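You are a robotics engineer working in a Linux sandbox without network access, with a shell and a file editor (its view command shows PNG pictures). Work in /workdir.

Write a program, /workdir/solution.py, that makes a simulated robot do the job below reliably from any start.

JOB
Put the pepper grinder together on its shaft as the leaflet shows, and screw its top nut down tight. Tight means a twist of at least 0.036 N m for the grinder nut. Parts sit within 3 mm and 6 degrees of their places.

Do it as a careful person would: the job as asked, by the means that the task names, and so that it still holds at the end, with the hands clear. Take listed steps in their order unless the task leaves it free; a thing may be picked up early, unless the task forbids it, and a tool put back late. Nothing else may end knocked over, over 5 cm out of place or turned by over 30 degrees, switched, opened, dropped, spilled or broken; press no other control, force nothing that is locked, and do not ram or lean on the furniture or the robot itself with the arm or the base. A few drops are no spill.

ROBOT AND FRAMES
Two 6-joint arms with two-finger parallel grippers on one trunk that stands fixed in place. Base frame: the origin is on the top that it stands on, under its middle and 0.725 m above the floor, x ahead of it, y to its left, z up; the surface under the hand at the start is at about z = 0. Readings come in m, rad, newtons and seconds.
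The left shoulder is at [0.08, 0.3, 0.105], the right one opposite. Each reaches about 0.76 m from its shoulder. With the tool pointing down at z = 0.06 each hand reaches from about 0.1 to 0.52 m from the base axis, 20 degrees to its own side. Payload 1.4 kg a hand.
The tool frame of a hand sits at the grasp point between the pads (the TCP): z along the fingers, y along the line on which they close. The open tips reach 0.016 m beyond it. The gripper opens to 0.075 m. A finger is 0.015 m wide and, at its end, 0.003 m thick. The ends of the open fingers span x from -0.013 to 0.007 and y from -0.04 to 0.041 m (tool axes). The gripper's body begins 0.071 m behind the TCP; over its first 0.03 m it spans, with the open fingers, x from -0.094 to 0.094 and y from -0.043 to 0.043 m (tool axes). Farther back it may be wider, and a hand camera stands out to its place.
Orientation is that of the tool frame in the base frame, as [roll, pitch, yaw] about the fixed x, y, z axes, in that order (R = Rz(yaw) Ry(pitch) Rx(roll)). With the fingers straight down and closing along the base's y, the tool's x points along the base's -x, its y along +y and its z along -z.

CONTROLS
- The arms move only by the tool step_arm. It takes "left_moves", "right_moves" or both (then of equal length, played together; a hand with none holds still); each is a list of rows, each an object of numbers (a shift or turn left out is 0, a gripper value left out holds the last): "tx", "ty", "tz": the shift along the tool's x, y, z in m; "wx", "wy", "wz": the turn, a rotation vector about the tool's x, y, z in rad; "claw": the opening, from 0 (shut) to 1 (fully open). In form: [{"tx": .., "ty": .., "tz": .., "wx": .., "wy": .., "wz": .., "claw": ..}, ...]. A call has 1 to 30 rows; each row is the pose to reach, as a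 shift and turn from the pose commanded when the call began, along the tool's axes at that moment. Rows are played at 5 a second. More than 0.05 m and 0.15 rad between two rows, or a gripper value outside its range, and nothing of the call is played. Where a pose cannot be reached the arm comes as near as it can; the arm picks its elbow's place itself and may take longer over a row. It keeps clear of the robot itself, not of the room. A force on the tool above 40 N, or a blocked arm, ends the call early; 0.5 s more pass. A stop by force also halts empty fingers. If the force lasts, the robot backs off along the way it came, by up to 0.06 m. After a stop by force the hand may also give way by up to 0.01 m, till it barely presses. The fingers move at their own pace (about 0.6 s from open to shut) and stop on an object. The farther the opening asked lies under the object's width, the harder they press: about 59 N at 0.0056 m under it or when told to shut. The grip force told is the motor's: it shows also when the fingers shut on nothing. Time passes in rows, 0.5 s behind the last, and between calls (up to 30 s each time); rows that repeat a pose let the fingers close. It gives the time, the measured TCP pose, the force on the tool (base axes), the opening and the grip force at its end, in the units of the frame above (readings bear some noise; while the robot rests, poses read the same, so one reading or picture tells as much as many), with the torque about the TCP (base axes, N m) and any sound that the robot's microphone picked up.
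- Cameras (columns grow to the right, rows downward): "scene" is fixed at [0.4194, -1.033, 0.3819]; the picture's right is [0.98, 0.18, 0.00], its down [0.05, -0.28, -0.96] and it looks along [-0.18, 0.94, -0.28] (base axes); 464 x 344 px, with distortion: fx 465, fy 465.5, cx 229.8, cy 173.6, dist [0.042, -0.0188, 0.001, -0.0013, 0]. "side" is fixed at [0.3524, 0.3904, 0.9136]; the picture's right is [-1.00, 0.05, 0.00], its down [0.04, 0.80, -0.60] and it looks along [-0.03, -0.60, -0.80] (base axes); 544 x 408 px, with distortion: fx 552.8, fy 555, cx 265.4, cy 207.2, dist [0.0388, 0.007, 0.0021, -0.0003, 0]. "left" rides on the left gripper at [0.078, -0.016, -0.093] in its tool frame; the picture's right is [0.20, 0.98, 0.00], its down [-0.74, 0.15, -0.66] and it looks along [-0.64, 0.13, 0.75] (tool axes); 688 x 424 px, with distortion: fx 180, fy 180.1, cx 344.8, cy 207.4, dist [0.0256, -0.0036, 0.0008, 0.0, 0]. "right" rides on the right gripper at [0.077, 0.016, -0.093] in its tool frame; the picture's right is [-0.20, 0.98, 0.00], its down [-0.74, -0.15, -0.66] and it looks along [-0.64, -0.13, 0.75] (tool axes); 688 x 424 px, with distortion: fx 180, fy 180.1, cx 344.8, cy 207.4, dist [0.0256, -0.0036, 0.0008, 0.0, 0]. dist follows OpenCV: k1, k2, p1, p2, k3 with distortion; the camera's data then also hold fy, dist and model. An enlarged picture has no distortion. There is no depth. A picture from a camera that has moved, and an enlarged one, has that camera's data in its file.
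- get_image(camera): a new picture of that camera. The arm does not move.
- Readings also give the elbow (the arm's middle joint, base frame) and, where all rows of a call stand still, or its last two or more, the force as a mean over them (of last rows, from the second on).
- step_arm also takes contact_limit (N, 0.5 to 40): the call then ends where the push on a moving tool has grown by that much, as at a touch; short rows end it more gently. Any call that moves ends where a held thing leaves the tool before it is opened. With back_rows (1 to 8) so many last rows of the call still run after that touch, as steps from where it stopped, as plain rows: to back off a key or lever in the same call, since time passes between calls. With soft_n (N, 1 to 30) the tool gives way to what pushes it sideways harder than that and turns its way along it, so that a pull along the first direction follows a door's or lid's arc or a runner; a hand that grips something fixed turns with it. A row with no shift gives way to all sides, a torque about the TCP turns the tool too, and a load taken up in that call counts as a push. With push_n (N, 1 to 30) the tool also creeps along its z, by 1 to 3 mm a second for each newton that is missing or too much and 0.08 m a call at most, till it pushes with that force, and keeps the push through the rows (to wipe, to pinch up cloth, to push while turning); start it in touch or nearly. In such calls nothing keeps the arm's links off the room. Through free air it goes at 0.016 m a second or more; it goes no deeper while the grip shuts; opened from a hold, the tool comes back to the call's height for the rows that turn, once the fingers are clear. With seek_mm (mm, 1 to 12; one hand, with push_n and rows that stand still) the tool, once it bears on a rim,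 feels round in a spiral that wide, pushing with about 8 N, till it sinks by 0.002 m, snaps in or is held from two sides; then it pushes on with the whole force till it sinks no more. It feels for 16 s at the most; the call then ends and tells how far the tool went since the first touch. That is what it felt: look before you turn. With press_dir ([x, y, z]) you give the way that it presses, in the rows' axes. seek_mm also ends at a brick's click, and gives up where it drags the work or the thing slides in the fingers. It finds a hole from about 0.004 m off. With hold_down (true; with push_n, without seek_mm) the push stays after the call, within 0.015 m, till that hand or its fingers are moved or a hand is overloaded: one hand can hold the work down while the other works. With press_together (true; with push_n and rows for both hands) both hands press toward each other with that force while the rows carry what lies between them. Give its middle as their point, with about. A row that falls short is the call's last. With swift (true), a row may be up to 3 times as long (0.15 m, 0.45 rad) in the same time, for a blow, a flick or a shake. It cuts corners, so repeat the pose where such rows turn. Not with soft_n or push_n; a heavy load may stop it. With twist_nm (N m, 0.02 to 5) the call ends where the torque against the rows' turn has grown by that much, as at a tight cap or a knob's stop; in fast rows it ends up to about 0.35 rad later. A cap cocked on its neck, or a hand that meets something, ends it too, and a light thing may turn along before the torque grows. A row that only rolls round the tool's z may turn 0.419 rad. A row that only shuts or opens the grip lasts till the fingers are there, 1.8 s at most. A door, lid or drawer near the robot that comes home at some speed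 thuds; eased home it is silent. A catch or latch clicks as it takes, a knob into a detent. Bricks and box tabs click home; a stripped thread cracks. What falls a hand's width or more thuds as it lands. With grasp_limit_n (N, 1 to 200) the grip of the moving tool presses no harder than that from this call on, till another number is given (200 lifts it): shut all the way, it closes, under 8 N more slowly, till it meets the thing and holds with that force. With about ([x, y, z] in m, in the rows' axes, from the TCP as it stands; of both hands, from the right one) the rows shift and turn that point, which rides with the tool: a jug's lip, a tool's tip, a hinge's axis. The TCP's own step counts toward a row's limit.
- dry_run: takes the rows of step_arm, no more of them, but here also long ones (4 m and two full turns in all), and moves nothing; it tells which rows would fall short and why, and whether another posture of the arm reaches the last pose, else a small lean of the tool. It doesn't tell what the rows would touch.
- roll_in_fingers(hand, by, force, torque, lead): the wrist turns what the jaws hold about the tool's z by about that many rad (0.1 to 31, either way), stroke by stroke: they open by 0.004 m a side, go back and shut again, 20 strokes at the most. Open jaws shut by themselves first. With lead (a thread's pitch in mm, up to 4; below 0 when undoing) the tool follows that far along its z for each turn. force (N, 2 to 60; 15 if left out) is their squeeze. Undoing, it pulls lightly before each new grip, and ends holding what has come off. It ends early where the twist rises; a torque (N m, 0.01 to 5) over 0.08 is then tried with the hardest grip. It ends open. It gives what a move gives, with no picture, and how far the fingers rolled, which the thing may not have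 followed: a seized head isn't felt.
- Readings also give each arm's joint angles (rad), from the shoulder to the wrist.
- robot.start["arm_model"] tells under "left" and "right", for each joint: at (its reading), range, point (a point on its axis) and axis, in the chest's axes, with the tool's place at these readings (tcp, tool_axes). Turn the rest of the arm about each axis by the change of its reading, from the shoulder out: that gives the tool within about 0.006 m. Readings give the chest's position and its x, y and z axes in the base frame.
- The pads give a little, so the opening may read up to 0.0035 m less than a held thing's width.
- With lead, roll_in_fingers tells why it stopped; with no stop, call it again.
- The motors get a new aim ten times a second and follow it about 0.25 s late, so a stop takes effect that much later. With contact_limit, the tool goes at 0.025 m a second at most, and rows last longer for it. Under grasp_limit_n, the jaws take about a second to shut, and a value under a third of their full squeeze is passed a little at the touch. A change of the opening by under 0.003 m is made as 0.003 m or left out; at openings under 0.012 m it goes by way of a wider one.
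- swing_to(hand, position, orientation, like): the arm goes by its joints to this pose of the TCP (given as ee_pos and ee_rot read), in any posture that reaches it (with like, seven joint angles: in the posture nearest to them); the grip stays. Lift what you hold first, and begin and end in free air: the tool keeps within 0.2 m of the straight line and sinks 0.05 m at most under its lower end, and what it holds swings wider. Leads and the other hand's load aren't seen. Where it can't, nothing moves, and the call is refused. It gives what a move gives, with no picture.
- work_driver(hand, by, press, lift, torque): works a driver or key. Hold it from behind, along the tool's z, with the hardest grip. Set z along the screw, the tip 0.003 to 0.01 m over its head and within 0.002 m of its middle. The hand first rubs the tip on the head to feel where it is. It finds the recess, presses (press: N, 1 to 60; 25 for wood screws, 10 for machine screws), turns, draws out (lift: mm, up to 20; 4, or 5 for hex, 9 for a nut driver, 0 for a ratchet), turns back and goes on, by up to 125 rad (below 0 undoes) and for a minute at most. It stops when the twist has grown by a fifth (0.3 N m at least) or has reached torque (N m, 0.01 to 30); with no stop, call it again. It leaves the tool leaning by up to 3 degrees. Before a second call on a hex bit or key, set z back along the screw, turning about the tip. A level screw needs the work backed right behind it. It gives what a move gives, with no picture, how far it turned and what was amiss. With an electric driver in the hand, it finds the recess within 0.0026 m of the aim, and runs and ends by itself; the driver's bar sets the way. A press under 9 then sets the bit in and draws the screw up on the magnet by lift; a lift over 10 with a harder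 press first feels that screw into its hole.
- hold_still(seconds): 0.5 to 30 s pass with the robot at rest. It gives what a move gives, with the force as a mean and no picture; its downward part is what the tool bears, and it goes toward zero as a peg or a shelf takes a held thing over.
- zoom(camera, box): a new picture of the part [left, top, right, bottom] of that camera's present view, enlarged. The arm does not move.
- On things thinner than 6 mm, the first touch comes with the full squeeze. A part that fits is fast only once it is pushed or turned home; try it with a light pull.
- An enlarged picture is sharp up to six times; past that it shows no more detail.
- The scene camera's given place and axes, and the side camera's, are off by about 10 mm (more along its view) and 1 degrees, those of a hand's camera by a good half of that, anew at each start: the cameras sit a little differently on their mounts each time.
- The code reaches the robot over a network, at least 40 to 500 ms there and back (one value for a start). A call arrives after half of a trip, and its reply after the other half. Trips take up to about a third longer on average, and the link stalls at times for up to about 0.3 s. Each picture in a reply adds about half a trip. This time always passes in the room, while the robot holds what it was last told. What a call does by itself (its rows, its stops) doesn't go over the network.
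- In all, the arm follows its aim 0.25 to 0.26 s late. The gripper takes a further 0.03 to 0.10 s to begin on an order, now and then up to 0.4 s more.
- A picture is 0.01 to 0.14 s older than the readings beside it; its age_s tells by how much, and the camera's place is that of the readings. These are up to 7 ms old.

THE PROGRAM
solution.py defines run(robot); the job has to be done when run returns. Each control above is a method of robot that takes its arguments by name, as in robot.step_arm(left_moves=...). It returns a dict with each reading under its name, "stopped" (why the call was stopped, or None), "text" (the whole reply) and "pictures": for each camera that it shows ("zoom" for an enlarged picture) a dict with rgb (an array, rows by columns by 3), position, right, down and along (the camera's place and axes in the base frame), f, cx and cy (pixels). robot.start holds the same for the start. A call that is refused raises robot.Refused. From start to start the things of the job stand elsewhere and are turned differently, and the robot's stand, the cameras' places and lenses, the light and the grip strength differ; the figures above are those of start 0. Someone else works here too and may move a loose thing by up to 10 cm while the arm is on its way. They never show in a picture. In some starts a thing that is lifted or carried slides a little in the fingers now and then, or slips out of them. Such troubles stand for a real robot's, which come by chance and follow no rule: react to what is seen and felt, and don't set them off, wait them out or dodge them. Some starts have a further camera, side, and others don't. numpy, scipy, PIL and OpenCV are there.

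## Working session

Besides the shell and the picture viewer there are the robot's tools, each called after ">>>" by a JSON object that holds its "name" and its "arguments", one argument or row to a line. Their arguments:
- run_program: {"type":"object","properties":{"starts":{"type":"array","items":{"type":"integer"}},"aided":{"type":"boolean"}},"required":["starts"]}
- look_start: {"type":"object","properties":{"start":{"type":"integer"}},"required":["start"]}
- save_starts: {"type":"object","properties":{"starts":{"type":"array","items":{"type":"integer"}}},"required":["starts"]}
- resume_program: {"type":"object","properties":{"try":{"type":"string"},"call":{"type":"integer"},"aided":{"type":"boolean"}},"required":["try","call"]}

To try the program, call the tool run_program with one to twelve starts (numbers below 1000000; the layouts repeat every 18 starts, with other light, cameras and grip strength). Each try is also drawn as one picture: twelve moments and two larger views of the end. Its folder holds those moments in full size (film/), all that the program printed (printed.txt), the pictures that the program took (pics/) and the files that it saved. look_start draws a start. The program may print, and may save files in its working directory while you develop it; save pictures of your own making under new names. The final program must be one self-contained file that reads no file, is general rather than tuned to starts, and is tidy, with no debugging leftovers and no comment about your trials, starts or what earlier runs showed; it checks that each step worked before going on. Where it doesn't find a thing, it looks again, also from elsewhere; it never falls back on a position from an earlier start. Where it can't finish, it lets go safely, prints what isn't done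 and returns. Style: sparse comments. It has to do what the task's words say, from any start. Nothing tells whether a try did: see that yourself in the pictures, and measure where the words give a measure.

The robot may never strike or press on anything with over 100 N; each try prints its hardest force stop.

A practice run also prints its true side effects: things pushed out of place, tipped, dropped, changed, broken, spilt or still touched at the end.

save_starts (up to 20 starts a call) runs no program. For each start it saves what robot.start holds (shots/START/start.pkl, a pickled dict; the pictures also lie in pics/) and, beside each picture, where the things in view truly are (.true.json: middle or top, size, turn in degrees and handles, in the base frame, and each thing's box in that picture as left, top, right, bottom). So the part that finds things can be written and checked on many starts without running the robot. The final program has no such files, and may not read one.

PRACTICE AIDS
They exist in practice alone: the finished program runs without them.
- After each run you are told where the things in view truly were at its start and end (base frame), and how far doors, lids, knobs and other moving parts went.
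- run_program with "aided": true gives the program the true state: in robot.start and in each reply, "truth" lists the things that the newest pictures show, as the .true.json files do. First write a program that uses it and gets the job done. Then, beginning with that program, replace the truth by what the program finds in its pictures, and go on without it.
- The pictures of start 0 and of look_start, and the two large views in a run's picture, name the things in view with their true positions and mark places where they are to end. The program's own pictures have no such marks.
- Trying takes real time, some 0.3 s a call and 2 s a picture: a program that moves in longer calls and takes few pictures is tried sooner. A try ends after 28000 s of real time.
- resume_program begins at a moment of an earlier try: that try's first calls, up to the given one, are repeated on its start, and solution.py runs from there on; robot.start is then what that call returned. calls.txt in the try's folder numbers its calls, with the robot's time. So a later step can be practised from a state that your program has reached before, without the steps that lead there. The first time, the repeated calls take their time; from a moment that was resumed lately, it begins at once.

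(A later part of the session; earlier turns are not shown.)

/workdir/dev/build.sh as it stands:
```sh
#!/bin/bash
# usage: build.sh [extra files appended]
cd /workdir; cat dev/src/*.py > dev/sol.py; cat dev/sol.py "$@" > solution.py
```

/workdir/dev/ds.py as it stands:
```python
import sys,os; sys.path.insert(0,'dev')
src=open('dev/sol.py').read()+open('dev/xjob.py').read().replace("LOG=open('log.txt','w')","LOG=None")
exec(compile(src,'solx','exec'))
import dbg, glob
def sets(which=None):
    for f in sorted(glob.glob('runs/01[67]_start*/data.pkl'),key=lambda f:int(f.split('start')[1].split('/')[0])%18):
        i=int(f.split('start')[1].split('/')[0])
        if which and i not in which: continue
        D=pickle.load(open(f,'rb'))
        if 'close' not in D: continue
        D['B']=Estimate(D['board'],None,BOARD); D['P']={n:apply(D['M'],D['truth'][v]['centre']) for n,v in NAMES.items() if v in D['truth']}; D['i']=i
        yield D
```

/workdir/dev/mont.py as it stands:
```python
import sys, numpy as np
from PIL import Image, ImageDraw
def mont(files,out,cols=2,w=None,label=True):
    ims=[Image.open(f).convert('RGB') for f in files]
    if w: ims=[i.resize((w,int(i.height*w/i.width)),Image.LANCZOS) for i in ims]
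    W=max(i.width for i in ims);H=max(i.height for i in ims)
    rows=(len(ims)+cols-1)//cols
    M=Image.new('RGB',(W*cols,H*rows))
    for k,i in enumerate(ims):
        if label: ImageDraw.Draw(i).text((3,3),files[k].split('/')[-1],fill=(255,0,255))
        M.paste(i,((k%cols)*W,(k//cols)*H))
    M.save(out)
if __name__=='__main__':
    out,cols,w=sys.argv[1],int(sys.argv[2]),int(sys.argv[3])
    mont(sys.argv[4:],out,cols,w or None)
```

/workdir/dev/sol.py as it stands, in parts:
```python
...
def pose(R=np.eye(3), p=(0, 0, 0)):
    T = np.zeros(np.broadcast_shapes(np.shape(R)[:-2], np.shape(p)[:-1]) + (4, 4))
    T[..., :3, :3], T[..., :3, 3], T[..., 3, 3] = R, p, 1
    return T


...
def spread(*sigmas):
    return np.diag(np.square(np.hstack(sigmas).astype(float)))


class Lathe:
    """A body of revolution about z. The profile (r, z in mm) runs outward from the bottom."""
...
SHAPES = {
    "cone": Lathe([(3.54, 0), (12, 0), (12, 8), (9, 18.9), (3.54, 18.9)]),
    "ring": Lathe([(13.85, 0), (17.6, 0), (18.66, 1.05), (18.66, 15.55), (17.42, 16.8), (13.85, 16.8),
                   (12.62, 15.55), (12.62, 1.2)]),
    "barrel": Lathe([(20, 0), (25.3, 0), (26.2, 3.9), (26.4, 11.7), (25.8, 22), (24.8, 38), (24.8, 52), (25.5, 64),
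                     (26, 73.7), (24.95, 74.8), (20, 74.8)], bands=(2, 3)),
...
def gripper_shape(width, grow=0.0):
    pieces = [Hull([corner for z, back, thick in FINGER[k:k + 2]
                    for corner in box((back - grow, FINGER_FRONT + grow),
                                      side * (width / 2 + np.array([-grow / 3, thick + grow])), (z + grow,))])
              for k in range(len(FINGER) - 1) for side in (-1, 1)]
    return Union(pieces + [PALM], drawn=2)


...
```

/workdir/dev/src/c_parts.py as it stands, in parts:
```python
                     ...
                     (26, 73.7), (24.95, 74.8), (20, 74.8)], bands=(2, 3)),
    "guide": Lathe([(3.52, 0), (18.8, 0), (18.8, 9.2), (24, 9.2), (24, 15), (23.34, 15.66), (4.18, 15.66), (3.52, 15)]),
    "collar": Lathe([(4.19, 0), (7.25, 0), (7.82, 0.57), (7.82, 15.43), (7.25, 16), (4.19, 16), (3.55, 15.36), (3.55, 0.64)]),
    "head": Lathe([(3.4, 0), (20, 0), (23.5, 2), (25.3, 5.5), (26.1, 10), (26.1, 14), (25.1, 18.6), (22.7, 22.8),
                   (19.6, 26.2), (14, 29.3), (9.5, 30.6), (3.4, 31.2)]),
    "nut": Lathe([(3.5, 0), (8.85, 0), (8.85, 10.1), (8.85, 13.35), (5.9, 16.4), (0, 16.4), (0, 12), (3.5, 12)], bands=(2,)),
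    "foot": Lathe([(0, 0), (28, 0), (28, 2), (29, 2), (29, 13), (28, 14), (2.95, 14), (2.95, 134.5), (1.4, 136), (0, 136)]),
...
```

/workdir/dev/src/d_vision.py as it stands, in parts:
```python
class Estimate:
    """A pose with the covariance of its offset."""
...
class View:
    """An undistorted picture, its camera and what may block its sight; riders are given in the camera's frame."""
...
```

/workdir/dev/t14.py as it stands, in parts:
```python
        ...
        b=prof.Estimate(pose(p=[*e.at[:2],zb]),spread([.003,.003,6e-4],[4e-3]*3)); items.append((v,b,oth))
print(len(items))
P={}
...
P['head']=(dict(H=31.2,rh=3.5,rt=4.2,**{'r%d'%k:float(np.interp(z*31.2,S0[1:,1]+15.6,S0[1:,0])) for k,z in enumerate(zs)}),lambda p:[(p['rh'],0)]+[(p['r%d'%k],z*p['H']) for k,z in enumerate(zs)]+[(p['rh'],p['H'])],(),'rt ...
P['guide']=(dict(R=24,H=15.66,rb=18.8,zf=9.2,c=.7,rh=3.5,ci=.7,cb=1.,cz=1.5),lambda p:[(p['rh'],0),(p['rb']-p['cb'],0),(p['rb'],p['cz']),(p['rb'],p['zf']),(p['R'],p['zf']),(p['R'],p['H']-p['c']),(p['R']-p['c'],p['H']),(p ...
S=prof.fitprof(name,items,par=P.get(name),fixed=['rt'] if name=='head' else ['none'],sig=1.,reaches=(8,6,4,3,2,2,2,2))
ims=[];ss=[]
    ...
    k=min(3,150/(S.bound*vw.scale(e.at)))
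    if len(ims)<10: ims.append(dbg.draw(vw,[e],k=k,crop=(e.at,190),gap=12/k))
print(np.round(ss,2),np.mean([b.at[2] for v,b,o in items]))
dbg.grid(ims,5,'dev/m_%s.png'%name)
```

View /workdir/dev/m.png

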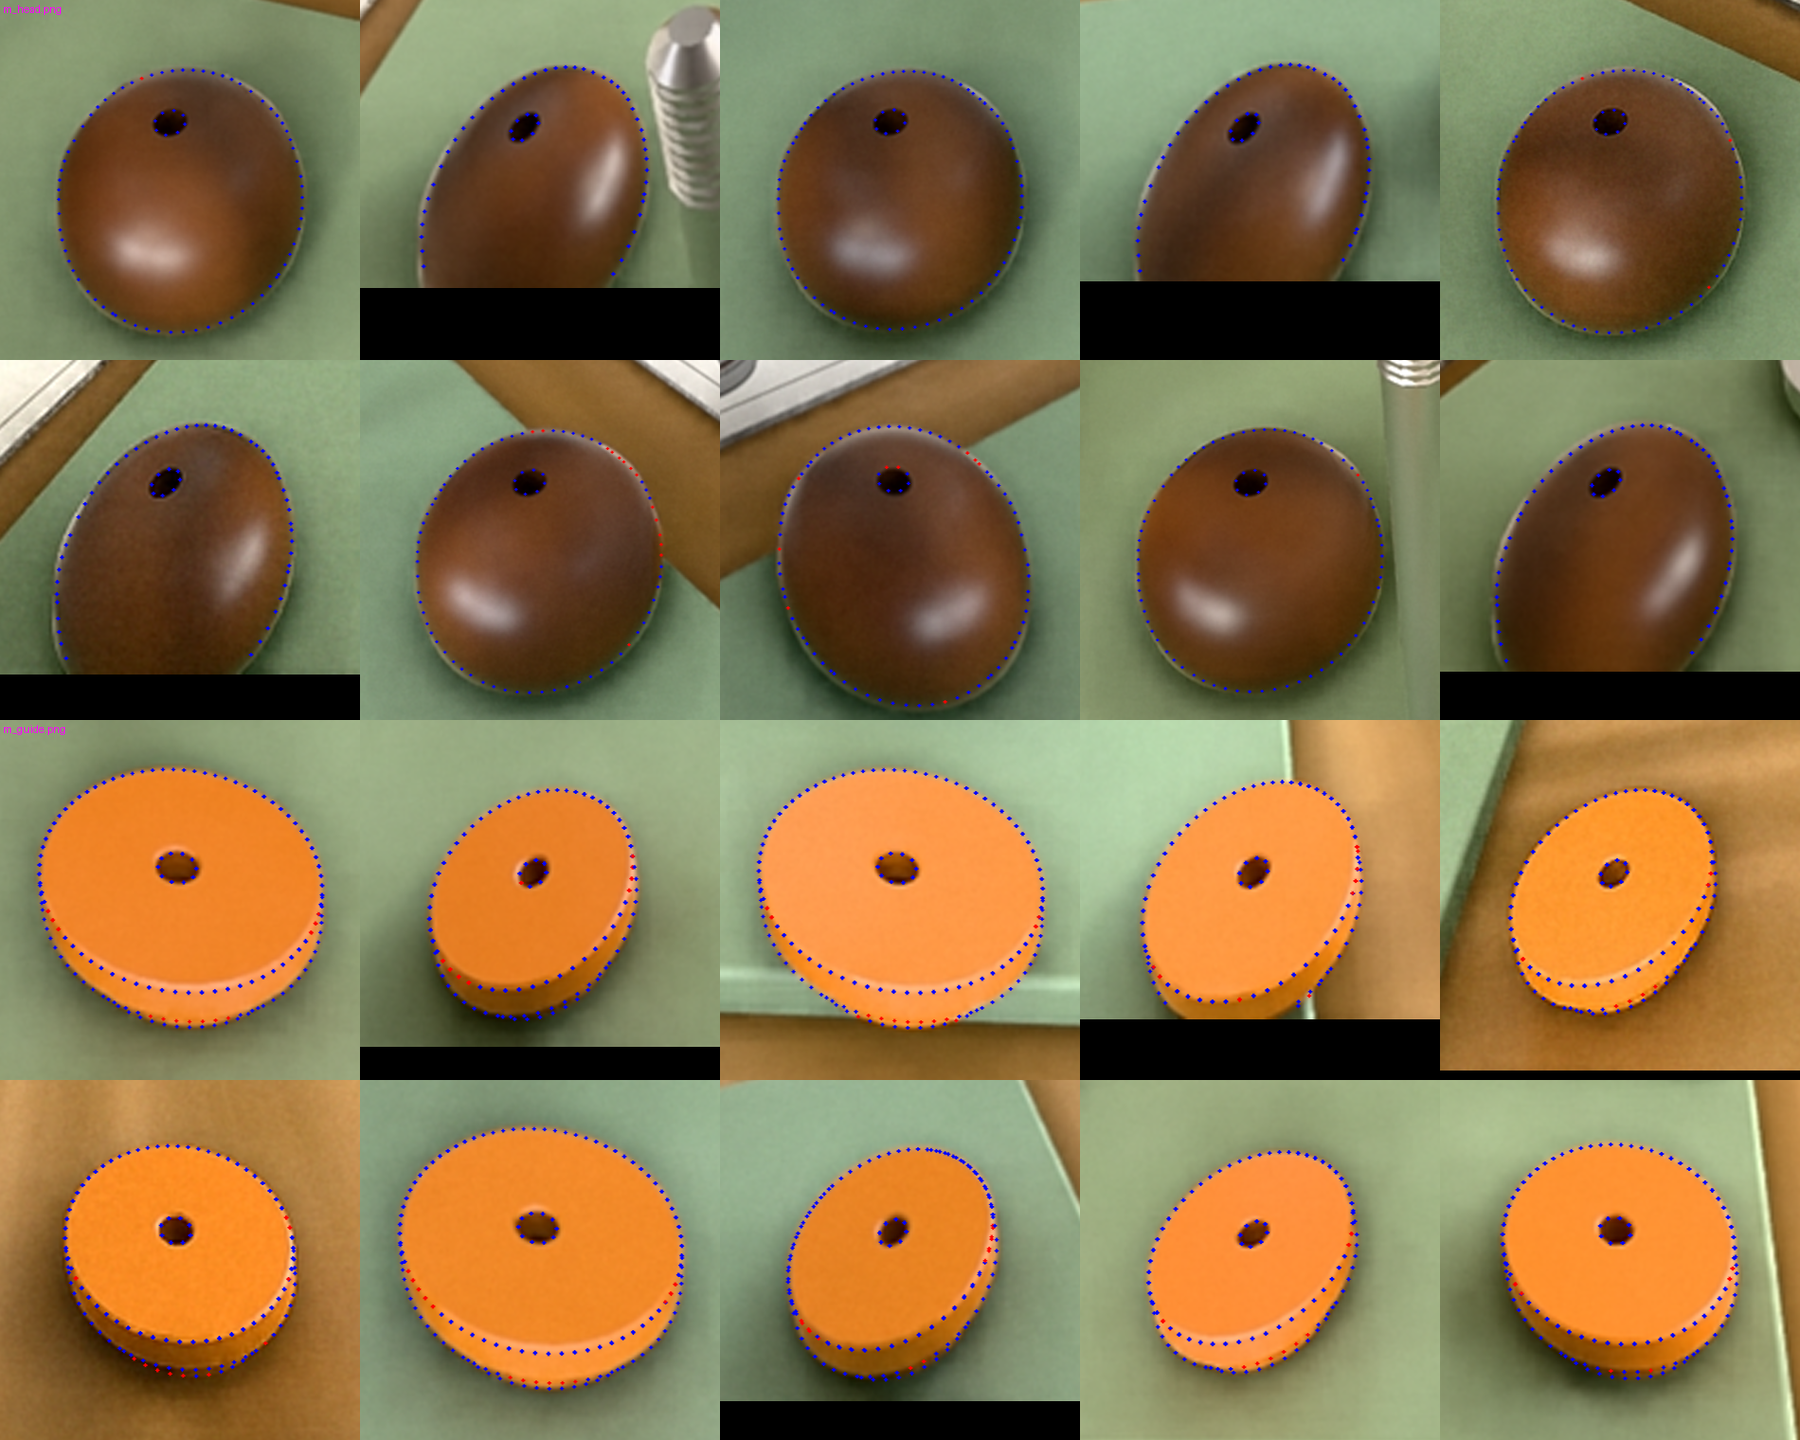

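```bash
cd /workdir && python - <<'E'
import pickle,numpy as np
D=pickle.load(open('runs/011_start0/data.pkl','rb')); f=D['fits']
for k,x in enumerate(f):
    if k==0: print([type(y) for y in x], x if not isinstance(x,(tuple,list)) else [ (y if not isinstance(y,dict) else list(y)) for y in x])
print([(k,x[0],x[1]) if isinstance(x,(tuple,list)) else x.keys() for k,x in enumerate(f)])
print(type(D['pics']), list(D['pics'])[:3] if isinstance(D['pics'],dict) else [type(y) for y in D['pics'][0]])
E
```

```text
[<class 'str'>, <class 'str'>, <class 'str'>, <class 'str'>, <class 'str'>, <class 'str'>, <class 'str'>, <class 'str'>] {'name': 'o_005_cal0', 'rgb': array([[[149, 168, 127],
        [145, 163, 122],
        [142, 160, 119],
        ...,
        [ 75,  39,   5],
        [ 75,  40,   5],
        [ 75,  40,   5]],

       [[144, 162, 121],
        [144, 161, 121],
        [143, 160, 119],
        ...,
        [ 76,  40,   5],
        [ 75,  40,   5],
        [ 76,  41,   6]],

       [[146, 162, 122],
        [144, 161, 122],
        [144, 161, 121],
        ...,
        [ 76,  40,   5],
        [ 76,  40,   5],
        [ 75,  39,   4]],

       ...,

       [[148, 140, 129],
        [152, 142, 133],
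        [153, 143, 134],
        ...,
        [172, 162, 146],
        [177, 167, 151],
        [192, 182, 165]],

       [[146, 141, 135],
        [148, 142, 137],
        [150, 144, 139],
        ...,
        [201, 190, 174],
        [195, 185, 168],
        [192, 181, 166]],

       [[145, 141, 136],
        [146, 141, 136],
        [149, 143, 139],
        ...,
        [193, 182, 166],
        [194, 184, 168],
        [190, 182, 166]]], shape=(420, 688, 3), dtype=uint8), 'f': array([573.7, 573.7]), 'c': array([257.2, 471.7]), 'cam': array([[ 0.11922303,  0.07697391,  0.98987923,  0.08198599],
       [ 0.98736365, -0.11402302, -0.11005351, -0.18054366],
       [ 0.10439777,  0.99049168, -0.08959541,  0.20335775],
       [ 0.        ,  0.        ,  0.        ,  1.        ]]), 'riders': [(array([[-0.20208004,  0.97936821, -0.00124814,  0.0010125 ],
       [-0.73900164, -0.15331955, -0.65602568,  0.0012493 ],
       [-0.64268207, -0.13164732,  0.75473753,  0.12160469],
       [ 0.        ,  0.        ,  0.        ,  1.        ]]), np.float64(0.0745))], 'bodies': [(['foot'], array([[ 9.99999959e-01,  4.64439377e-08,  2.87329933e-04,
         3.32387777e-01],
       [ 4.22305917e-08,  9.99999952e-01, -3.08615690e-04,
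        -1.62660606e-01],
       [-2.87329934e-04,  3.08615689e-04,  9.99999911e-01,
         7.99407693e-02],
       [ 0.00000000e+00,  0.00000000e+00,  0.00000000e+00,
         1.00000000e+00]]))], 'others': [(['cone'], array([[ 1.   ,  0.   ,  0.   ,  0.371],
       [ 0.   ,  1.   ,  0.   , -0.392],
       [ 0.   ,  0.   ,  1.   ,  0.022],
       [ 0.   ,  0.   ,  0.   ,  1.   ]])), (['ring'], array([[ 1.   ,  0.   ,  0.   ,  0.518],
       [ 0.   ,  1.   ,  0.   , -0.272],
       [ 0.   ,  0.   ,  1.   ,  0.021],
       [ 0.   ,  0.   ,  0.   ,  1.   ]])), (['barrel'], array([[ 1.   ,  0.   ,  0.   ,  0.255],
       [ 0.   ,  1.   ,  0.   , -0.075],
       [ 0.   ,  0.   ,  1.   ,  0.05 ],
       [ 0.   ,  0.   ,  0.   ,  1.   ]])), (['guide'], array([[ 1.   ,  0.   ,  0.   ,  0.356],
       [ 0.   ,  1.   ,  0.   , -0.278],
       [ 0.   ,  0.   ,  1.   ,  0.02 ],
       [ 0.   ,  0.   ,  0.   ,  1.   ]])), (['collar'], array([[ 1.   ,  0.   ,  0.   ,  0.374],
       [ 0.   ,  1.   ,  0.   , -0.042],
       [ 0.   ,  0.   ,  1.   ,  0.02 ],
       [ 0.   ,  0.   ,  0.   ,  1.   ]])), (['head'], array([[ 1.   ,  0.   ,  0.   ,  0.438],
       [ 0.   ,  1.   ,  0.   , -0.18 ],
       [ 0.   ,  0.   ,  1.   ,  0.028],
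       [ 0.   ,  0.   ,  0.   ,  1.   ]])), (['nut'], array([[ 1.   ,  0.   ,  0.   ,  0.281],
       [ 0.   ,  1.   ,  0.   , -0.32 ],
       [ 0.   ,  0.   ,  1.   ,  0.021],
       [ 0.   ,  0.   ,  0.   ,  1.   ]])), (['foot'], array([[ 9.99999959e-01,  4.64439377e-08,  2.87329933e-04,
         3.32387777e-01],
       [ 4.22305917e-08,  9.99999952e-01, -3.08615690e-04,
        -1.62660606e-01],
       [-2.87329934e-04,  3.08615689e-04,  9.99999911e-01,
         7.99407693e-02],
       [ 0.00000000e+00,  0.00000000e+00,  0.00000000e+00,
         1.00000000e+00]]))]}
[dict_keys(['name', 'rgb', 'f', 'c', 'cam', 'riders', 'bodies', 'others']), dict_keys(['name', 'rgb', 'f', 'c', 'cam', 'riders', 'bodies', 'others']), dict_keys(['name', 'rgb', 'f', 'c', 'cam', 'riders', 'bodies', 'others']), dict_keys(['name', 'rgb', 'f', 'c', 'cam', 'riders', 'bodies', 'others']), dict_keys(['name', 'rgb', 'f', 'c', 'cam', 'riders', 'bodies', 'others']), dict_keys(['name', 'rgb', 'f', 'c', 'cam', 'riders', 'bodies', 'others']), dict_keys(['name', 'rgb', 'f', 'c', 'cam', 'riders', 'bodies', 'others']), dict_keys(['name', 'rgb', 'f', 'c', 'cam', 'riders', 'bodies', 'others']), dict_keys(['name', 'rgb', 'f', 'c', 'cam', 'riders', 'bodies', 'others']), dict_keys(['name', 'rgb', 'f', 'c', 'cam', 'riders', 'bodies', 'others']), dict_keys(['name', 'rgb', 'f', 'c', 'cam', 'riders', 'bodies', 'others']), dict_keys(['name', 'rgb', 'f', 'c', 'cam', 'riders', 'bodies', 'others']), dict_keys(['name', 'rgb', 'f', 'c', 'cam', 'riders', 'bodies', 'others']), dict_keys(['name', 'rgb', 'f', 'c', 'cam', 'riders', 'bodies', 'others']), dict_keys(['name', 'rgb', 'f', 'c', 'cam', 'riders', 'bodies', 'others']), dict_keys(['name', 'rgb', 'f', 'c', 'cam', 'riders', 'bodies', 'others']), dict_keys(['name', 'rgb',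 'f', 'c', 'cam', 'riders', 'bodies', 'others']), dict_keys(['name', 'rgb', 'f', 'c', 'cam', 'riders', 'bodies', 'others']), dict_keys(['name', 'rgb', 'f', 'c', 'cam', 'riders', 'bodies', 'others']), dict_keys(['name', 'rgb', 'f', 'c', 'cam', 'riders', 'bodies', 'others']), dict_keys(['name', 'rgb', 'f', 'c', 'cam', 'riders', 'bodies', 'others']), dict_keys(['name', 'rgb', 'f', 'c', 'cam', 'riders', 'bodies', 'others']), dict_keys(['name', 'rgb', 'f', 'c', 'cam', 'riders', 'bodies', 'others']), dict_keys(['name', 'rgb', 'f', 'c', 'cam', 'riders', 'bodies', 'others']), dict_keys(['name', 'rgb', 'f', 'c', 'cam', 'riders', 'bodies', 'others']), dict_keys(['name', 'rgb', 'f', 'c', 'cam', 'riders', 'bodies', 'others']), dict_keys(['name', 'rgb', 'f', 'c', 'cam', 'riders', 'bodies', 'others']), dict_keys(['name', 'rgb', 'f', 'c', 'cam', 'riders', 'bodies', 'others']), dict_keys(['name', 'rgb', 'f', 'c', 'cam', 'riders', 'bodies', 'others']), dict_keys(['name', 'rgb', 'f', 'c', 'cam', 'riders', 'bodies', 'others']), dict_keys(['name', 'rgb', 'f', 'c', 'cam', 'riders', 'bodies', 'others']), dict_keys(['name', 'rgb', 'f', 'c', 'cam', 'riders', 'bodies', 'others']), dict_keys(['name', 'rgb', 'f', 'c', 'cam', 'riders', 'bodies', 'others']), dict_keys(['name', 'rgb', 'f', 'c', 'cam', 'riders', 'bodies', 'others']), dict_keys(['name', 'rgb', 'f', 'c', 'cam', 'riders', 'bodies', 'others']), dict_keys(['name', 'rgb', 'f', 'c', 'cam', 'riders', 'bodies', 'others']), dict_keys(['name', 'rgb', 'f', 'c', 'cam', 'riders', 'bodies', 'others']), dict_keys(['name', 'rgb', 'f', 'c', 'cam', 'riders', 'bodies', 'others']), dict_keys(['name', 'rgb', 'f', 'c', 'cam', 'riders', 'bodies', 'others']), dict_keys(['name', 'rgb', 'f', 'c', 'cam', 'riders', 'bodies', 'others']), dict_keys(['name', 'rgb',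 'f', 'c', 'cam', 'riders', 'bodies', 'others']), dict_keys(['name', 'rgb', 'f', 'c', 'cam', 'riders', 'bodies', 'others']), dict_keys(['name', 'rgb', 'f', 'c', 'cam', 'riders', 'bodies', 'others']), dict_keys(['name', 'rgb', 'f', 'c', 'cam', 'riders', 'bodies', 'others']), dict_keys(['name', 'rgb', 'f', 'c', 'cam', 'riders', 'bodies', 'others']), dict_keys(['name', 'rgb', 'f', 'c', 'cam', 'riders', 'bodies', 'others']), dict_keys(['name', 'rgb', 'f', 'c', 'cam', 'riders', 'bodies', 'others']), dict_keys(['name', 'rgb', 'f', 'c', 'cam', 'riders', 'bodies', 'others']), dict_keys(['name', 'rgb', 'f', 'c', 'cam', 'riders', 'bodies', 'others']), dict_keys(['name', 'rgb', 'f', 'c', 'cam', 'riders', 'bodies', 'others']), dict_keys(['name', 'rgb', 'f', 'c', 'cam', 'riders', 'bodies', 'others']), dict_keys(['name', 'rgb', 'f', 'c', 'cam', 'riders', 'bodies', 'others']), dict_keys(['name', 'rgb', 'f', 'c', 'cam', 'riders', 'bodies', 'others']), dict_keys(['name', 'rgb', 'f', 'c', 'cam', 'riders', 'bodies', 'others']), dict_keys(['name', 'rgb', 'f', 'c', 'cam', 'riders', 'bodies', 'others']), dict_keys(['name', 'rgb', 'f', 'c', 'cam', 'riders', 'bodies', 'others']), dict_keys(['name', 'rgb', 'f', 'c', 'cam', 'riders', 'bodies', 'others']), dict_keys(['name', 'rgb', 'f', 'c', 'cam', 'riders', 'bodies', 'others']), dict_keys(['name', 'rgb', 'f', 'c', 'cam', 'riders', 'bodies', 'others']), dict_keys(['name', 'rgb', 'f', 'c', 'cam', 'riders', 'bodies', 'others']), dict_keys(['name', 'rgb', 'f', 'c', 'cam', 'riders', 'bodies', 'others']), dict_keys(['name', 'rgb', 'f', 'c', 'cam', 'riders', 'bodies', 'others']), dict_keys(['name', 'rgb', 'f', 'c', 'cam', 'riders', 'bodies', 'others']), dict_keys(['name', 'rgb', 'f', 'c', 'cam', 'riders', 'bodies', 'others']), dict_keys(['name', 'rgb',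 'f', 'c', 'cam', 'riders', 'bodies', 'others']), dict_keys(['name', 'rgb', 'f', 'c', 'cam', 'riders', 'bodies', 'others'])]
<class 'list'> [<class 'str'>, <class 'str'>, <class 'str'>, <class 'str'>, <class 'str'>, <class 'str'>]
```

```bash
cd /workdir && python - <<'E'
s=open('dev/t14.py').read()
s=s.replace("print(len(items))","""F=pickle.load(open('runs/011_start0/data.pkl','rb'))['fits']; hand=[]
for x in F:
    if name in x['name'] and ('lift' in x['name'] or 'tip' in x['name']):
        v=prof.View(dict(rgb=x['rgb'],f=x['f'][0],fy=x['f'][1],cx=x['c'][0]+.5,cy=x['c'][1]+.5),prof.Estimate(x['cam']),(),[prof.Estimate(T,None,prof.gripper_shape(w,.0006)) for T,w in x['riders']])
        T=[T for n,T in x['bodies'] if name in n][0]; oth=[prof.Estimate(T,None,prof.SHAPES['foot']) for n,T in x['bodies'] if 'foot' in n]
        hand.append((v,prof.Estimate(T@pose(p=[0,0,-S.height/2]),spread([.002]*3,[.03]*3)),oth))
items=hand+items[::2]
print(len(items))""")
s=s.replace("fixed=['rt'] if name=='head' else ['none']","fixed=['rt','H'] if name=='head' else ['H','c','ci']")
s=s.replace("dict(R=24,H=15.66,rb=18.8,zf=9.2,c=.7,rh=3.5,ci=.7,cb=1.,cz=1.5)","dict(R=24,H=15.8,rb=19.5,zf=9.6,c=.02,rh=3.3,ci=.02,cb=1.,cz=1.5)")
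s=s.replace("print(np.round(ss,2)","print([(np.round(b.axis*57,1)) for v,b,o in hand]); print(np.round(ss,2)").replace("len(ims)<10","len(ims)<5")
open('dev/t14.py','w').write(s)
E
(python dev/t14.py head > /tmp/a.txt 2>&1 &  python dev/t14.py guide > /tmp/b.txt 2>&1; wait); cat /tmp/a.txt /tmp/b.txt; python dev/mont.py dev/m.png 1 1900 dev/m_head.png dev/m_guide.png
```

```text
22
head rh=3.25(0.02) r0=19.78(0.07) r1=22.37(0.05) r2=23.83(0.04) r3=24.97(0.04) r4=25.95(0.03) r5=26.14(0.03) r6=25.64(0.04) r7=25.13(0.03) r8=23.50(0.03) r9=21.25(0.04) r10=19.28(0.03) r11=14.97(0.07) r12=11.86(0.08)
    [(3.25, 0.0), (19.78, 0.0), (22.37, 1.25), (23.83, 3.12), (24.97, 5.62), (25.95, 8.74), (26.14, 12.17), (25.64, 15.6), (25.13, 19.03), (23.5, 22.15), (21.25, 24.96), (19.28, 27.46), (14.97, 29.33), (11.86, 30.58), (3.25, 31.2)]
[array([-1.5, -1.1, 57. ]), array([ 0.9, -0.7, 57. ]), array([ 2.1,  0.9, 57. ]), array([ 2.7,  1.3, 56.9])]
[0.67 0.74 0.75 0.74 0.86 0.87 0.82 0.78 0.87 0.76 0.62 0.75 0.75 0.76 0.83 0.82 0.76 0.81 0.84 0.81 0.75 0.82] 0.033111555975540226
20
guide R=23.78(0.02) rb=18.18(0.04) zf=9.20(0.01) rh=3.28(0.02) cb=0.48(0.06) cz=0.73(0.03)
    [(3.28, 0.0), (17.7, 0.0), (18.18, 0.73), (18.18, 9.2), (23.78, 9.2), (23.78, 15.78), (23.76, 15.8), (3.3, 15.8), (3.28, 15.78)]
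[array([ 0.5,  0.3, 57. ]), array([ 0.5,  0.3, 57. ]), array([ 0.3,  0.3, 57. ]), array([ 0.1,  0.3, 57. ])]
[0.63 0.63 0.62 0.63 0.87 0.84 0.85 0.85 0.86 0.84 0.8  0.84 0.72 0.86 0.85 0.86 0.86 0.8  0.69 0.79] 0.03413660476603695
```

View /workdir/dev/m.png

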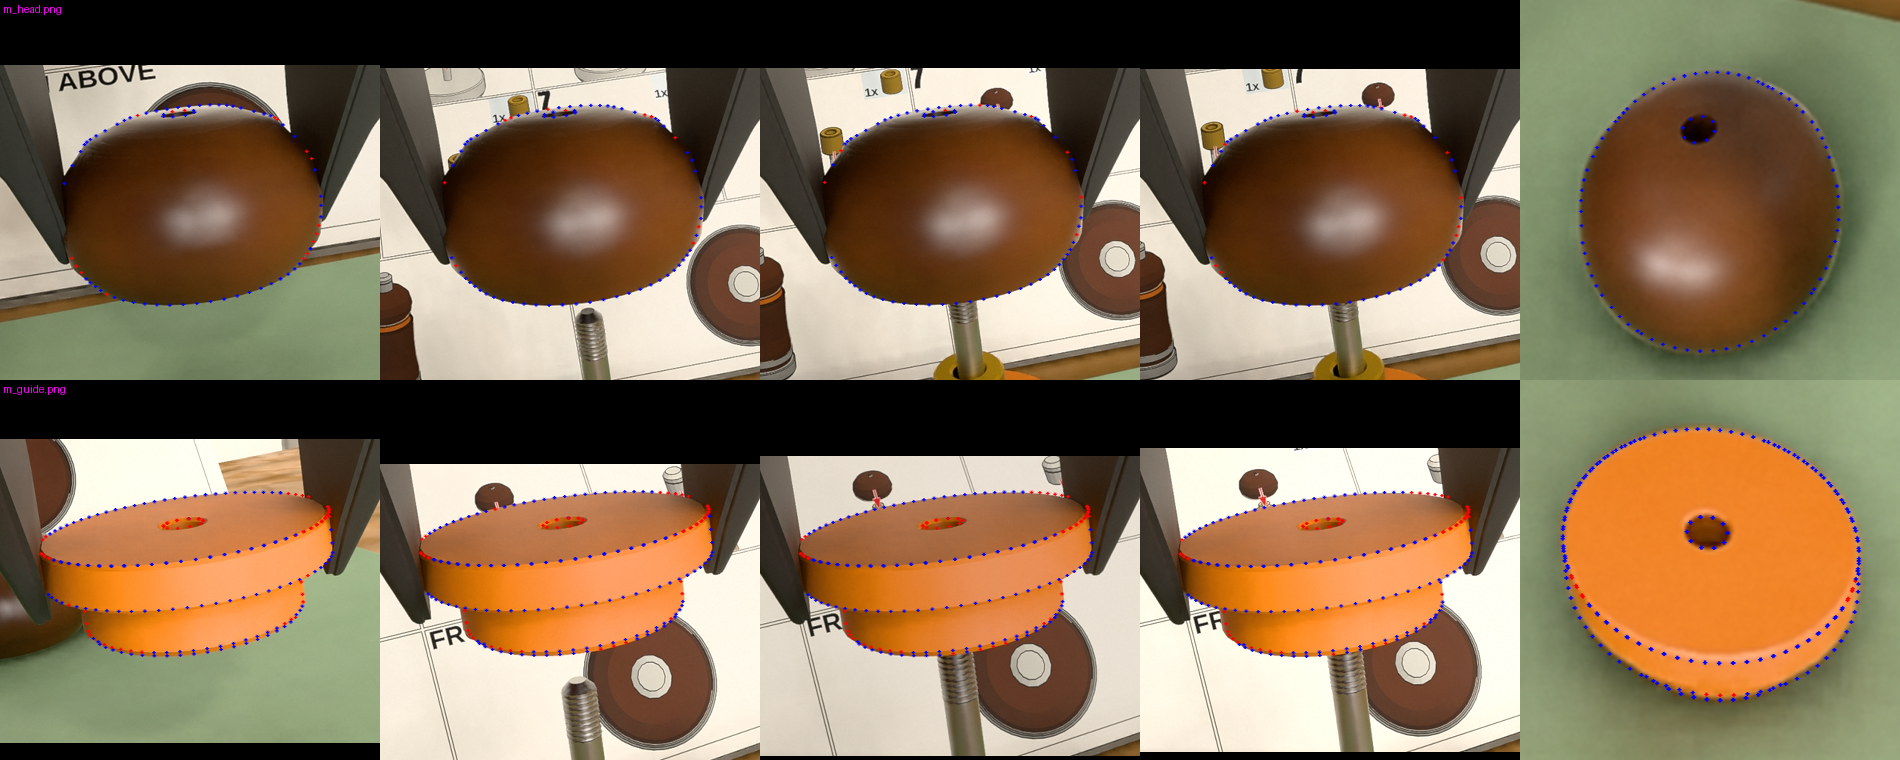

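```bash
cd /workdir && python - <<'E'
import re
p='dev/src/c_parts.py'; s=open(p).read()
a=s.index('    "guide": Lathe'); b=s.index('    "collar": Lathe')
s=s[:a]+'''    "guide": Lathe([(3.4, 0), (17.7, 0), (18.8, 1.1), (18.8, 9.3), (24, 9.3), (24, 15.2), (23.4, 15.8), (3.4, 15.8)]),\n'''+s[b:]
a=s.index('    "head": Lathe'); b=s.index('    "nut": Lathe')
s=s[:a]+'''    "head": Lathe([(8.5, 0), (19.8, 0), (22.3, 1.25), (23.85, 3.1), (25, 5.6), (25.9, 8.7), (26.15, 12.2), (25.8, 15.6),
                   (25.1, 19), (23.5, 22.2), (21.4, 25), (18.9, 27.4), (15, 29.4), (11, 30.6), (3.25, 31.2),
                   (3.25, 16), (8.5, 16)]),\n'''+s[b:]
open(p,'w').write(s)
E
bash dev/build.sh; cp dev/t13.py dev/t13b.py; sed -i "s#dev/m.png#dev/m2.png#" dev/t13b.py
(ODD=1 LT=.5 python dev/t13.py nut,collar,cone > /tmp/a.txt 2>&1 &  ODD=1 LT=.5 python dev/t13b.py barrel,ring > /tmp/b.txt 2>&1; wait); cat /tmp/a.txt /tmp/b.txt | sort -k2,2 -s | cut -c1-130
```

```text
 0 barrel tilt   0 | 0.79(0.48) t  0 d 1.5 z-1.2 | 0.77(0.55) t  0 d 1.1 z-1.1 | 0.77(0.50) t  0 d 1.5 z-0.6 | 1.9s
19 barrel tilt   0 | 0.72(0.46) t  0 d 0.6 z-2.1 | 0.75(0.54) t  0 d 3.2 z-1.5 | 0.60(0.48) t  1 d 1.3 z-3.3 | 1.9s
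 2 barrel tilt   0 | 0.76(0.54) t  0 d 0.6 z-0.6 | 0.77(0.57) t  0 d 0.7 z-0.8 | 0.74(0.54) t  0 d 0.2 z-1.1 | 1.9s
21 barrel tilt  90 | 0.62(0.43) t 92 d 2.9 z 2.3 | 0.64(0.37) t 91 d 3.0 z-0.4 | 0.58(0.34) t 91 d 1.0 z-0.9 | 1.9s
 4 barrel tilt   0 | 0.75(0.50) t  0 d 0.7 z-1.3 | 0.77(0.53) t  0 d 0.7 z-1.6 | 0.75(0.51) t  0 d 0.6 z-1.8 | 1.9s
23 barrel tilt   0 | 0.71(0.45) t  0 d 0.1 z-1.2 | 0.67(0.55) t  0 d 2.1 z-1.5 | 0.69(0.49) t  0 d 0.9 z-0.1 | 1.9s
 6 barrel tilt   0 | 0.70(0.48) t  0 d 0.7 z-1.3 | 0.68(0.52) t  1 d 0.4 z-2.1 | 0.67(0.44) t  0 d 0.8 z-1.0 | 1.8s
 8 barrel tilt   0 | 0.75(0.49) t  0 d 0.2 z-1.7 | 0.71(0.52) t  1 d 1.4 z-1.6 | 0.70(0.44) t  0 d 0.7 z-0.7 | 1.9s
27 barrel tilt   0 | 0.72(0.51) t  1 d 0.4 z-1.8 | 0.77(0.56) t  1 d 1.2 z-1.9 | 0.70(0.47) t  1 d 0.4 z-1.1 | 1.8s
10 barrel tilt   0 | 0.77(0.57) t  0 d 0.3 z-0.7 | 0.73(0.59) t  0 d 0.9 z-0.9 | 0.75(0.57) t  0 d 0.1 z-0.8 | 1.6s
29 barrel tilt   0 | 0.73(0.53) t  1 d 1.5 z-1.8 | 0.74(0.51) t  1 d 0.2 z-1.6 | 0.69(0.49) t  1 d 0.4 z-1.2 | 1.8s
12 barrel tilt   0 | 0.69(0.48) t  0 d 0.3 z-2.1 | 0.75(0.55) t  0 d 0.3 z-1.8 | 0.72(0.49) t  0 d 0.2 z-1.8 | 1.9s
49 barrel tilt   0 | 0.73(0.51) t  0 d 0.7 z-1.7 | 0.76(0.47) t  0 d 1.5 z-0.6 | 0.75(0.34) t  0 d 0.8 z-1.0 | 1.8s
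31 barrel tilt   0 | 0.74(0.58) t  0 d 1.1 z-1.6 | 0.74(0.47) t  0 d 2.4 z-0.6 | 0.73(0.43) t  1 d 1.3 z-1.6 | 1.8s
14 barrel tilt   0 | 0.69(0.46) t  0 d 1.4 z-0.5 | 0.75(0.49) t  0 d 1.4 z-0.7 | 0.66(0.32) t  0 d 0.7 z-1.5 | 1.9s
33 barrel tilt   0 | 0.73(0.50) t  0 d 0.6 z-1.1 | 0.77(0.54) t  0 d 2.9 z-1.4 | 0.49(0.35) t  0 d 2.6 z-1.0 | 1.8s
16 barrel tilt  90 | 0.55(0.41) t 90 d 2.6 z 2.8 | 0.59(0.43) t 90 d 0.9 z-1.5 | 0.49(0.39) t 91 d 0.3 z-1.8 | 1.9s
35 barrel tilt   0 | 0.77(0.55) t  0 d 1.0 z-0.6 | 0.77(0.55) t  0 d 0.4 z-1.2 | 0.77(0.34) t  0 d 0.5 z-1.1 | 1.9s
 0 collar tilt   0 | 0.63(0.60) t 91 d 6.6 z-8.7 | 0.62(0.62) t  4 d 7.3 z-7.1 | 0.51(0.32) t  5 d 0.8 z-0.1 | 0.9s
19 collar tilt   0 | 0.67(0.65) t  2 d 4.1 z-5.2 | 0.66(0.62) t 91 d 5.5 z-7.0 | 0.65(0.42) t  1 d 0.7 z-1.3 | 1.1s
 2 collar tilt   0 | 0.81(0.63) t  1 d 3.5 z-4.6 | 0.69(0.53) t  2 d 1.8 z-2.1 | 0.74(0.35) t  2 d 0.7 z-0.2 | 1.0s
21 collar tilt   0 | 0.66(0.56) t  2 d 5.0 z-6.7 | 0.61(0.54) t  2 d 1.6 z-1.6 | 0.64(0.41) t  2 d 0.6 z-0.4 | 0.9s
 4 collar tilt   0 | 0.68(0.51) t  1 d 2.7 z-4.1 | 0.65(0.58) t  5 d 7.0 z-5.9 | 0.42(0.36) t  5 d 3.8 z-2.9 | 0.9s
23 collar tilt   0 | 0.69(0.54) t  2 d 3.9 z-4.9 | 0.67(0.48) t  3 d 4.2 z-2.0 | 0.46(0.41) t  6 d 0.8 z 1.5 | 0.9s
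 6 collar tilt   0 | 0.59(0.54) t 68 d 2.2 z 0.5 | 0.46(0.42) t  3 d 2.0 z-2.3 | 0.50(0.34) t  3 d 0.8 z-1.5 | 1.0s
 8 collar tilt  90 | 0.54(0.54) t 60 d 6.1 z-4.3 | 0.54(0.53) t 51 d 6.2 z-8.2 | 0.53(0.32) t 88 d 1.7 z 1.2 | 1.1s
27 collar tilt  90 | 0.61(0.58) t 92 d 1.4 z-0.2 | 0.57(0.44) t 87 d 0.8 z-0.8 | 0.60(0.35) t 87 d 1.5 z 1.2 | 1.0s
10 collar tilt   0 | 0.73(0.56) t  1 d 4.8 z-5.6 | 0.68(0.67) t  2 d 2.8 z-3.8 | 0.73(0.44) t  2 d 0.1 z-1.0 | 0.9s
29 collar tilt   0 | 0.66(0.59) t  1 d 7.2 z-7.4 | 0.69(0.52) t  2 d 5.9 z-6.0 | 0.60(0.36) t  1 d 0.9 z 0.1 | 0.8s
12 collar tilt   0 | 0.63(0.60) t 90 d 9.1 z-10.4 | 0.61(0.60) t  7 d 5.0 z-6.2 | 0.61(0.40) t  2 d 0.7 z-1.0 | 0.8s
49 collar tilt   0 | 0.72(0.56) t  0 d 3.6 z-4.6 | 0.72(0.62) t  4 d 1.5 z-2.5 | 0.75(0.44) t  2 d 0.4 z-1.2 | 0.9s
31 collar tilt   0 | 0.69(0.52) t  3 d 2.4 z-4.0 | 0.72(0.59) t  4 d 1.3 z-3.9 | 0.72(0.43) t  3 d 1.1 z-3.3 | 0.9s
14 collar tilt  90 | 0.62(0.52) t 89 d 1.9 z 0.4 | 0.60(0.46) t 53 d 8.0 z 1.8 | 0.49(0.44) t 51 d10.4 z-1.3 | 0.8s
33 collar tilt   0 | 0.64(0.53) t  1 d 2.7 z-4.0 | 0.64(0.64) t 88 d10.7 z-7.9 | 0.52(0.37) t 12 d 2.4 z 0.9 | 0.9s
16 collar tilt   0 | 0.60(0.57) t 91 d 8.6 z-10.7 | 0.62(0.54) t  4 d 8.4 z-8.0 | 0.38(0.37) t 83 d 1.2 z-1.7 | 0.9s
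35 collar tilt   0 | 0.71(0.61) t  4 d 3.0 z-3.2 | 0.66(0.49) t  1 d 3.6 z-4.5 | 0.65(0.43) t  2 d 0.9 z-0.2 | 0.9s
 0 cone tilt   0 | 0.69(0.45) t  0 d 0.1 z-0.5 | 0.64(0.47) t  1 d 1.3 z 0.4 | 0.65(0.32) t  0 d 0.4 z-0.8 | 1.4s
19 cone tilt   0 | 0.69(0.53) t  1 d 3.7 z 0.3 | 0.67(0.43) t  0 d 2.1 z-0.2 | 0.61(0.30) t  3 d 1.4 z-3.8 | 1.4s
 2 cone tilt   0 | 0.74(0.51) t  0 d 0.2 z-0.7 | 0.73(0.54) t  0 d 0.8 z-0.6 | 0.73(0.40) t  1 d 0.8 z-0.0 | 1.4s
21 cone tilt   0 | 0.70(0.51) t  0 d 0.4 z-0.6 | 0.67(0.52) t  0 d 1.1 z 0.7 | 0.67(0.37) t  1 d 0.5 z-0.3 | 1.3s
 4 cone tilt   0 | 0.70(0.54) t  0 d 0.7 z 0.8 | 0.70(0.46) t  0 d 1.3 z-0.4 | 0.71(0.33) t  1 d 1.1 z-0.8 | 1.4s
23 cone tilt   0 | 0.69(0.51) t  1 d 0.5 z-0.0 | 0.74(0.54) t  0 d 1.0 z-0.4 | 0.72(0.36) t  0 d 1.1 z-0.8 | 1.4s
 6 cone tilt   0 | 0.65(0.48) t  1 d 1.3 z-0.6 | 0.66(0.46) t  1 d 1.3 z 0.1 | 0.64(0.32) t  1 d 0.8 z-1.1 | 1.4s
 8 cone tilt   0 | 0.67(0.53) t  1 d 1.7 z 1.5 | 0.69(0.52) t  1 d 0.9 z 0.2 | 0.69(0.38) t  2 d 0.2 z-0.7 | 1.4s
27 cone tilt   0 | 0.65(0.52) t  1 d 1.2 z 0.9 | 0.67(0.50) t  1 d 1.2 z 1.0 | 0.56(0.37) t  1 d 0.6 z-0.2 | 1.4s
10 cone tilt   0 | 0.71(0.52) t  0 d 1.0 z-0.5 | 0.66(0.50) t  1 d 0.4 z-0.3 | 0.69(0.29) t  1 d 0.7 z-0.8 | 1.4s
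29 cone tilt   0 | 0.69(0.52) t  0 d 0.8 z-0.5 | 0.67(0.51) t  0 d 0.9 z-0.1 | 0.64(0.34) t  1 d 0.6 z 0.3 | 1.3s
12 cone tilt  39 | 0.66(0.55) t 39 d 2.2 z 3.1 | 0.62(0.61) t 76 d 3.9 z 1.7 | 0.60(0.45) t 37 d 0.7 z 0.0 | 1.4s
49 cone tilt   0 | 0.73(0.51) t  0 d 1.2 z-0.6 | 0.73(0.56) t  1 d 0.2 z-0.7 | 0.72(0.37) t  1 d 0.4 z-1.4 | 1.4s
31 cone tilt   0 | 0.69(0.52) t  0 d 0.8 z-0.4 | 0.71(0.54) t  0 d 2.4 z 0.7 | 0.68(0.40) t  1 d 1.4 z-2.1 | 1.2s
14 cone tilt   0 | 0.73(0.52) t  0 d 1.1 z-0.8 | 0.71(0.55) t  0 d 0.4 z-0.6 | 0.64(0.33) t  2 d 0.4 z-1.1 | 1.4s
33 cone tilt   0 | 0.70(0.53) t  0 d 1.1 z-0.2 | 0.66(0.49) t  1 d 0.3 z-0.0 | 0.69(0.43) t  0 d 1.0 z-0.6 | 1.5s
16 cone tilt   0 | 0.70(0.51) t  1 d 1.8 z 0.6 | 0.67(0.51) t  0 d 1.5 z 0.3 | 0.68(0.34) t  0 d 0.8 z-0.6 | 1.4s
35 cone tilt   0 | 0.72(0.53) t  2 d 2.9 z 3.5 | 0.66(0.53) t  1 d 1.4 z 1.2 | 0.69(0.43) t  2 d 0.3 z-0.6 | 1.4s
 0 nut tilt   0 | 0.53(0.41) t  1 d 0.9 z-0.4 | 0.45(0.44) t  8 d 4.9 z 5.0 | 0.44(0.33) t  1 d 1.7 z 0.5 | 1.4s
19 nut tilt   0 | 0.52(0.42) t  5 d 5.6 z 4.6 | 0.51(0.42) t  1 d 1.6 z 0.4 | 0.52(0.45) t  1 d 0.3 z-1.1 | 1.4s
 2 nut tilt   0 | 0.59(0.54) t  3 d 4.4 z 2.9 | 0.60(0.50) t  1 d 0.5 z 0.5 | 0.61(0.50) t  1 d 1.0 z-0.7 | 1.3s
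21 nut tilt   0 | 0.58(0.49) t  2 d 4.5 z 4.2 | 0.47(0.46) t 49 d 2.8 z 3.7 | 0.52(0.44) t  1 d 0.6 z-0.8 | 1.4s
 4 nut tilt   0 | 0.49(0.41) t  1 d 1.5 z 1.5 | 0.55(0.45) t  2 d 0.2 z 0.3 | 0.53(0.44) t  2 d 0.7 z-0.3 | 1.4s
23 nut tilt   0 | 0.47(0.37) t  4 d 4.5 z 4.3 | 0.47(0.46) t 43 d 3.0 z-0.7 | 0.48(0.38) t  0 d 1.1 z-0.6 | 1.5s
 6 nut tilt   0 | 0.60(0.51) t  0 d 4.8 z 4.0 | 0.56(0.53) t 46 d11.0 z-10.1 | 0.53(0.47) t  1 d 0.6 z-0.8 | 1.4s
 8 nut tilt   0 | 0.54(0.45) t  4 d 5.4 z 5.3 | 0.54(0.50) t  1 d 1.2 z-0.7 | 0.53(0.42) t  2 d 1.2 z-0.7 | 1.3s
27 nut tilt  90 | 0.53(0.52) t 44 d 2.7 z 1.2 | 0.56(0.55) t 93 d 1.0 z-1.1 | 0.56(0.45) t 93 d 1.4 z-0.6 | 1.5s
10 nut tilt   0 | 0.60(0.48) t  1 d 1.0 z 0.7 | 0.61(0.49) t  0 d 1.6 z-0.7 | 0.65(0.51) t  0 d 1.3 z-1.4 | 1.7s
29 nut tilt   0 | 0.53(0.51) t  1 d 0.6 z-0.4 | 0.58(0.50) t  0 d 1.3 z 0.2 | 0.57(0.52) t  1 d 0.7 z-0.3 | 1.5s
12 nut tilt   0 | 0.55(0.46) t  1 d 0.3 z-0.2 | 0.49(0.44) t  2 d 1.7 z 1.3 | 0.54(0.45) t  1 d 0.5 z-0.3 | 1.3s
49 nut tilt 180 | 0.72(0.60) t179 d 0.8 z-0.2 | 0.75(0.59) t179 d 1.0 z-2.2 | 0.76(0.62) t179 d 0.3 z-1.3 | 1.4s
31 nut tilt 180 | 0.68(0.57) t179 d 0.5 z-1.4 | 0.73(0.56) t179 d 0.6 z-1.2 | 0.69(0.55) t179 d 0.5 z-1.1 | 1.3s
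14 nut tilt 180 | 0.67(0.56) t178 d 1.1 z-0.4 | 0.60(0.55) t175 d11.2 z 6.6 | 0.57(0.36) t  2 d 0.4 z 1.5 | 1.3s
33 nut tilt   0 | 0.59(0.47) t  2 d 3.0 z 1.8 | 0.55(0.48) t  5 d 4.6 z 3.5 | 0.55(0.49) t  1 d 0.6 z-0.8 | 1.5s
16 nut tilt   0 | 0.51(0.40) t  1 d 1.6 z-1.5 | 0.47(0.41) t  0 d 0.8 z-0.1 | 0.48(0.37) t  1 d 0.8 z-0.1 | 1.4s
35 nut tilt   0 | 0.49(0.43) t  3 d 2.4 z 1.7 | 0.46(0.42) t  5 d 3.7 z 2.7 | 0.47(0.40) t  1 d 0.2 z-0.4 | 1.1s
 0 ring tilt   0 | 0.70(0.40) t  0 d 0.9 z-3.1 | 0.73(0.44) t  1 d 1.3 z-1.9 | 0.73(0.28) t  1 d 1.1 z-1.1 | 1.5s
19 ring tilt   0 | 0.68(0.39) t  0 d 0.7 z-2.3 | 0.75(0.45) t  1 d 0.8 z-1.7 | 0.72(0.29) t  1 d 0.5 z-2.1 | 1.5s
 2 ring tilt   0 | 0.70(0.41) t  0 d 1.0 z-1.5 | 0.74(0.57) t  0 d 0.6 z-1.2 | 0.73(0.31) t  0 d 0.6 z-0.9 | 1.5s
21 ring tilt   0 | 0.66(0.39) t  0 d 1.2 z-2.7 | 0.71(0.41) t  1 d 0.5 z-1.9 | 0.68(0.26) t  1 d 0.7 z-1.2 | 1.5s
 4 ring tilt   0 | 0.71(0.40) t  0 d 0.9 z-1.4 | 0.72(0.47) t  0 d 0.7 z-1.5 | 0.67(0.26) t  1 d 0.8 z-1.3 | 1.5s
23 ring tilt   0 | 0.62(0.48) t  1 d 0.9 z-2.0 | 0.65(0.40) t  0 d 1.7 z-1.8 | 0.65(0.27) t  1 d 0.8 z-0.7 | 1.4s
 6 ring tilt   0 | 0.61(0.30) t  0 d 3.5 z-3.4 | 0.69(0.35) t  0 d 4.8 z-4.3 | 0.66(0.22) t  1 d 0.3 z-1.2 | 1.6s
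 8 ring tilt   0 | 0.63(0.40) t  0 d 2.8 z-3.4 | 0.66(0.45) t  0 d 2.0 z-3.3 | 0.64(0.25) t  2 d 0.4 z-1.1 | 1.5s
27 ring tilt   0 | 0.70(0.38) t  2 d 0.0 z-1.5 | 0.71(0.41) t  0 d 1.8 z-1.9 | 0.60(0.25) t  2 d 0.4 z-1.2 | 1.5s
10 ring tilt   0 | 0.79(0.44) t  0 d 0.2 z-1.0 | 0.73(0.41) t  0 d 0.9 z-0.9 | 0.73(0.29) t  1 d 0.4 z-0.8 | 1.6s
29 ring tilt   0 | 0.70(0.41) t  0 d 0.9 z-2.8 | 0.76(0.36) t  0 d 0.5 z-1.5 | 0.75(0.26) t  0 d 0.4 z-1.5 | 1.6s
12 ring tilt   0 | 0.67(0.40) t  0 d 2.0 z-3.0 | 0.73(0.40) t  0 d 1.0 z-2.0 | 0.67(0.25) t  1 d 0.7 z-0.7 | 1.6s
49 ring tilt   0 | 0.77(0.40) t  0 d 0.5 z-1.1 | 0.78(0.41) t  0 d 0.5 z-1.6 | 0.77(0.28) t  0 d 0.3 z-1.1 | 1.5s
31 ring tilt   0 | 0.74(0.45) t  0 d 1.1 z-1.6 | 0.79(0.41) t  0 d 0.7 z-1.5 | 0.77(0.29) t  0 d 0.6 z-1.3 | 1.5s
14 ring tilt   0 | 0.67(0.60) t  0 d 2.1 z-2.5 | 0.61(0.34) t  0 d 2.3 z-2.9 | 0.67(0.29) t  0 d 0.8 z-1.2 | 1.5s
33 ring tilt  30 | 0.65(0.39) t 30 d 5.6 z 3.5 | 0.47(0.28) t 40 d16.8 z 3.9 | 0.24(0.21) t 55 d 2.6 z-2.2 | 1.4s
16 ring tilt   0 | 0.70(0.39) t  0 d 1.0 z-1.8 | 0.71(0.47) t  1 d 0.1 z-2.0 | 0.68(0.26) t  1 d 0.9 z-1.1 | 1.5s
35 ring tilt   0 | 0.66(0.50) t  0 d 3.4 z-2.5 | 0.74(0.31) t  0 d 0.5 z-1.2 | 0.70(0.27) t  1 d 1.2 z-0.3 | 1.6s
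```

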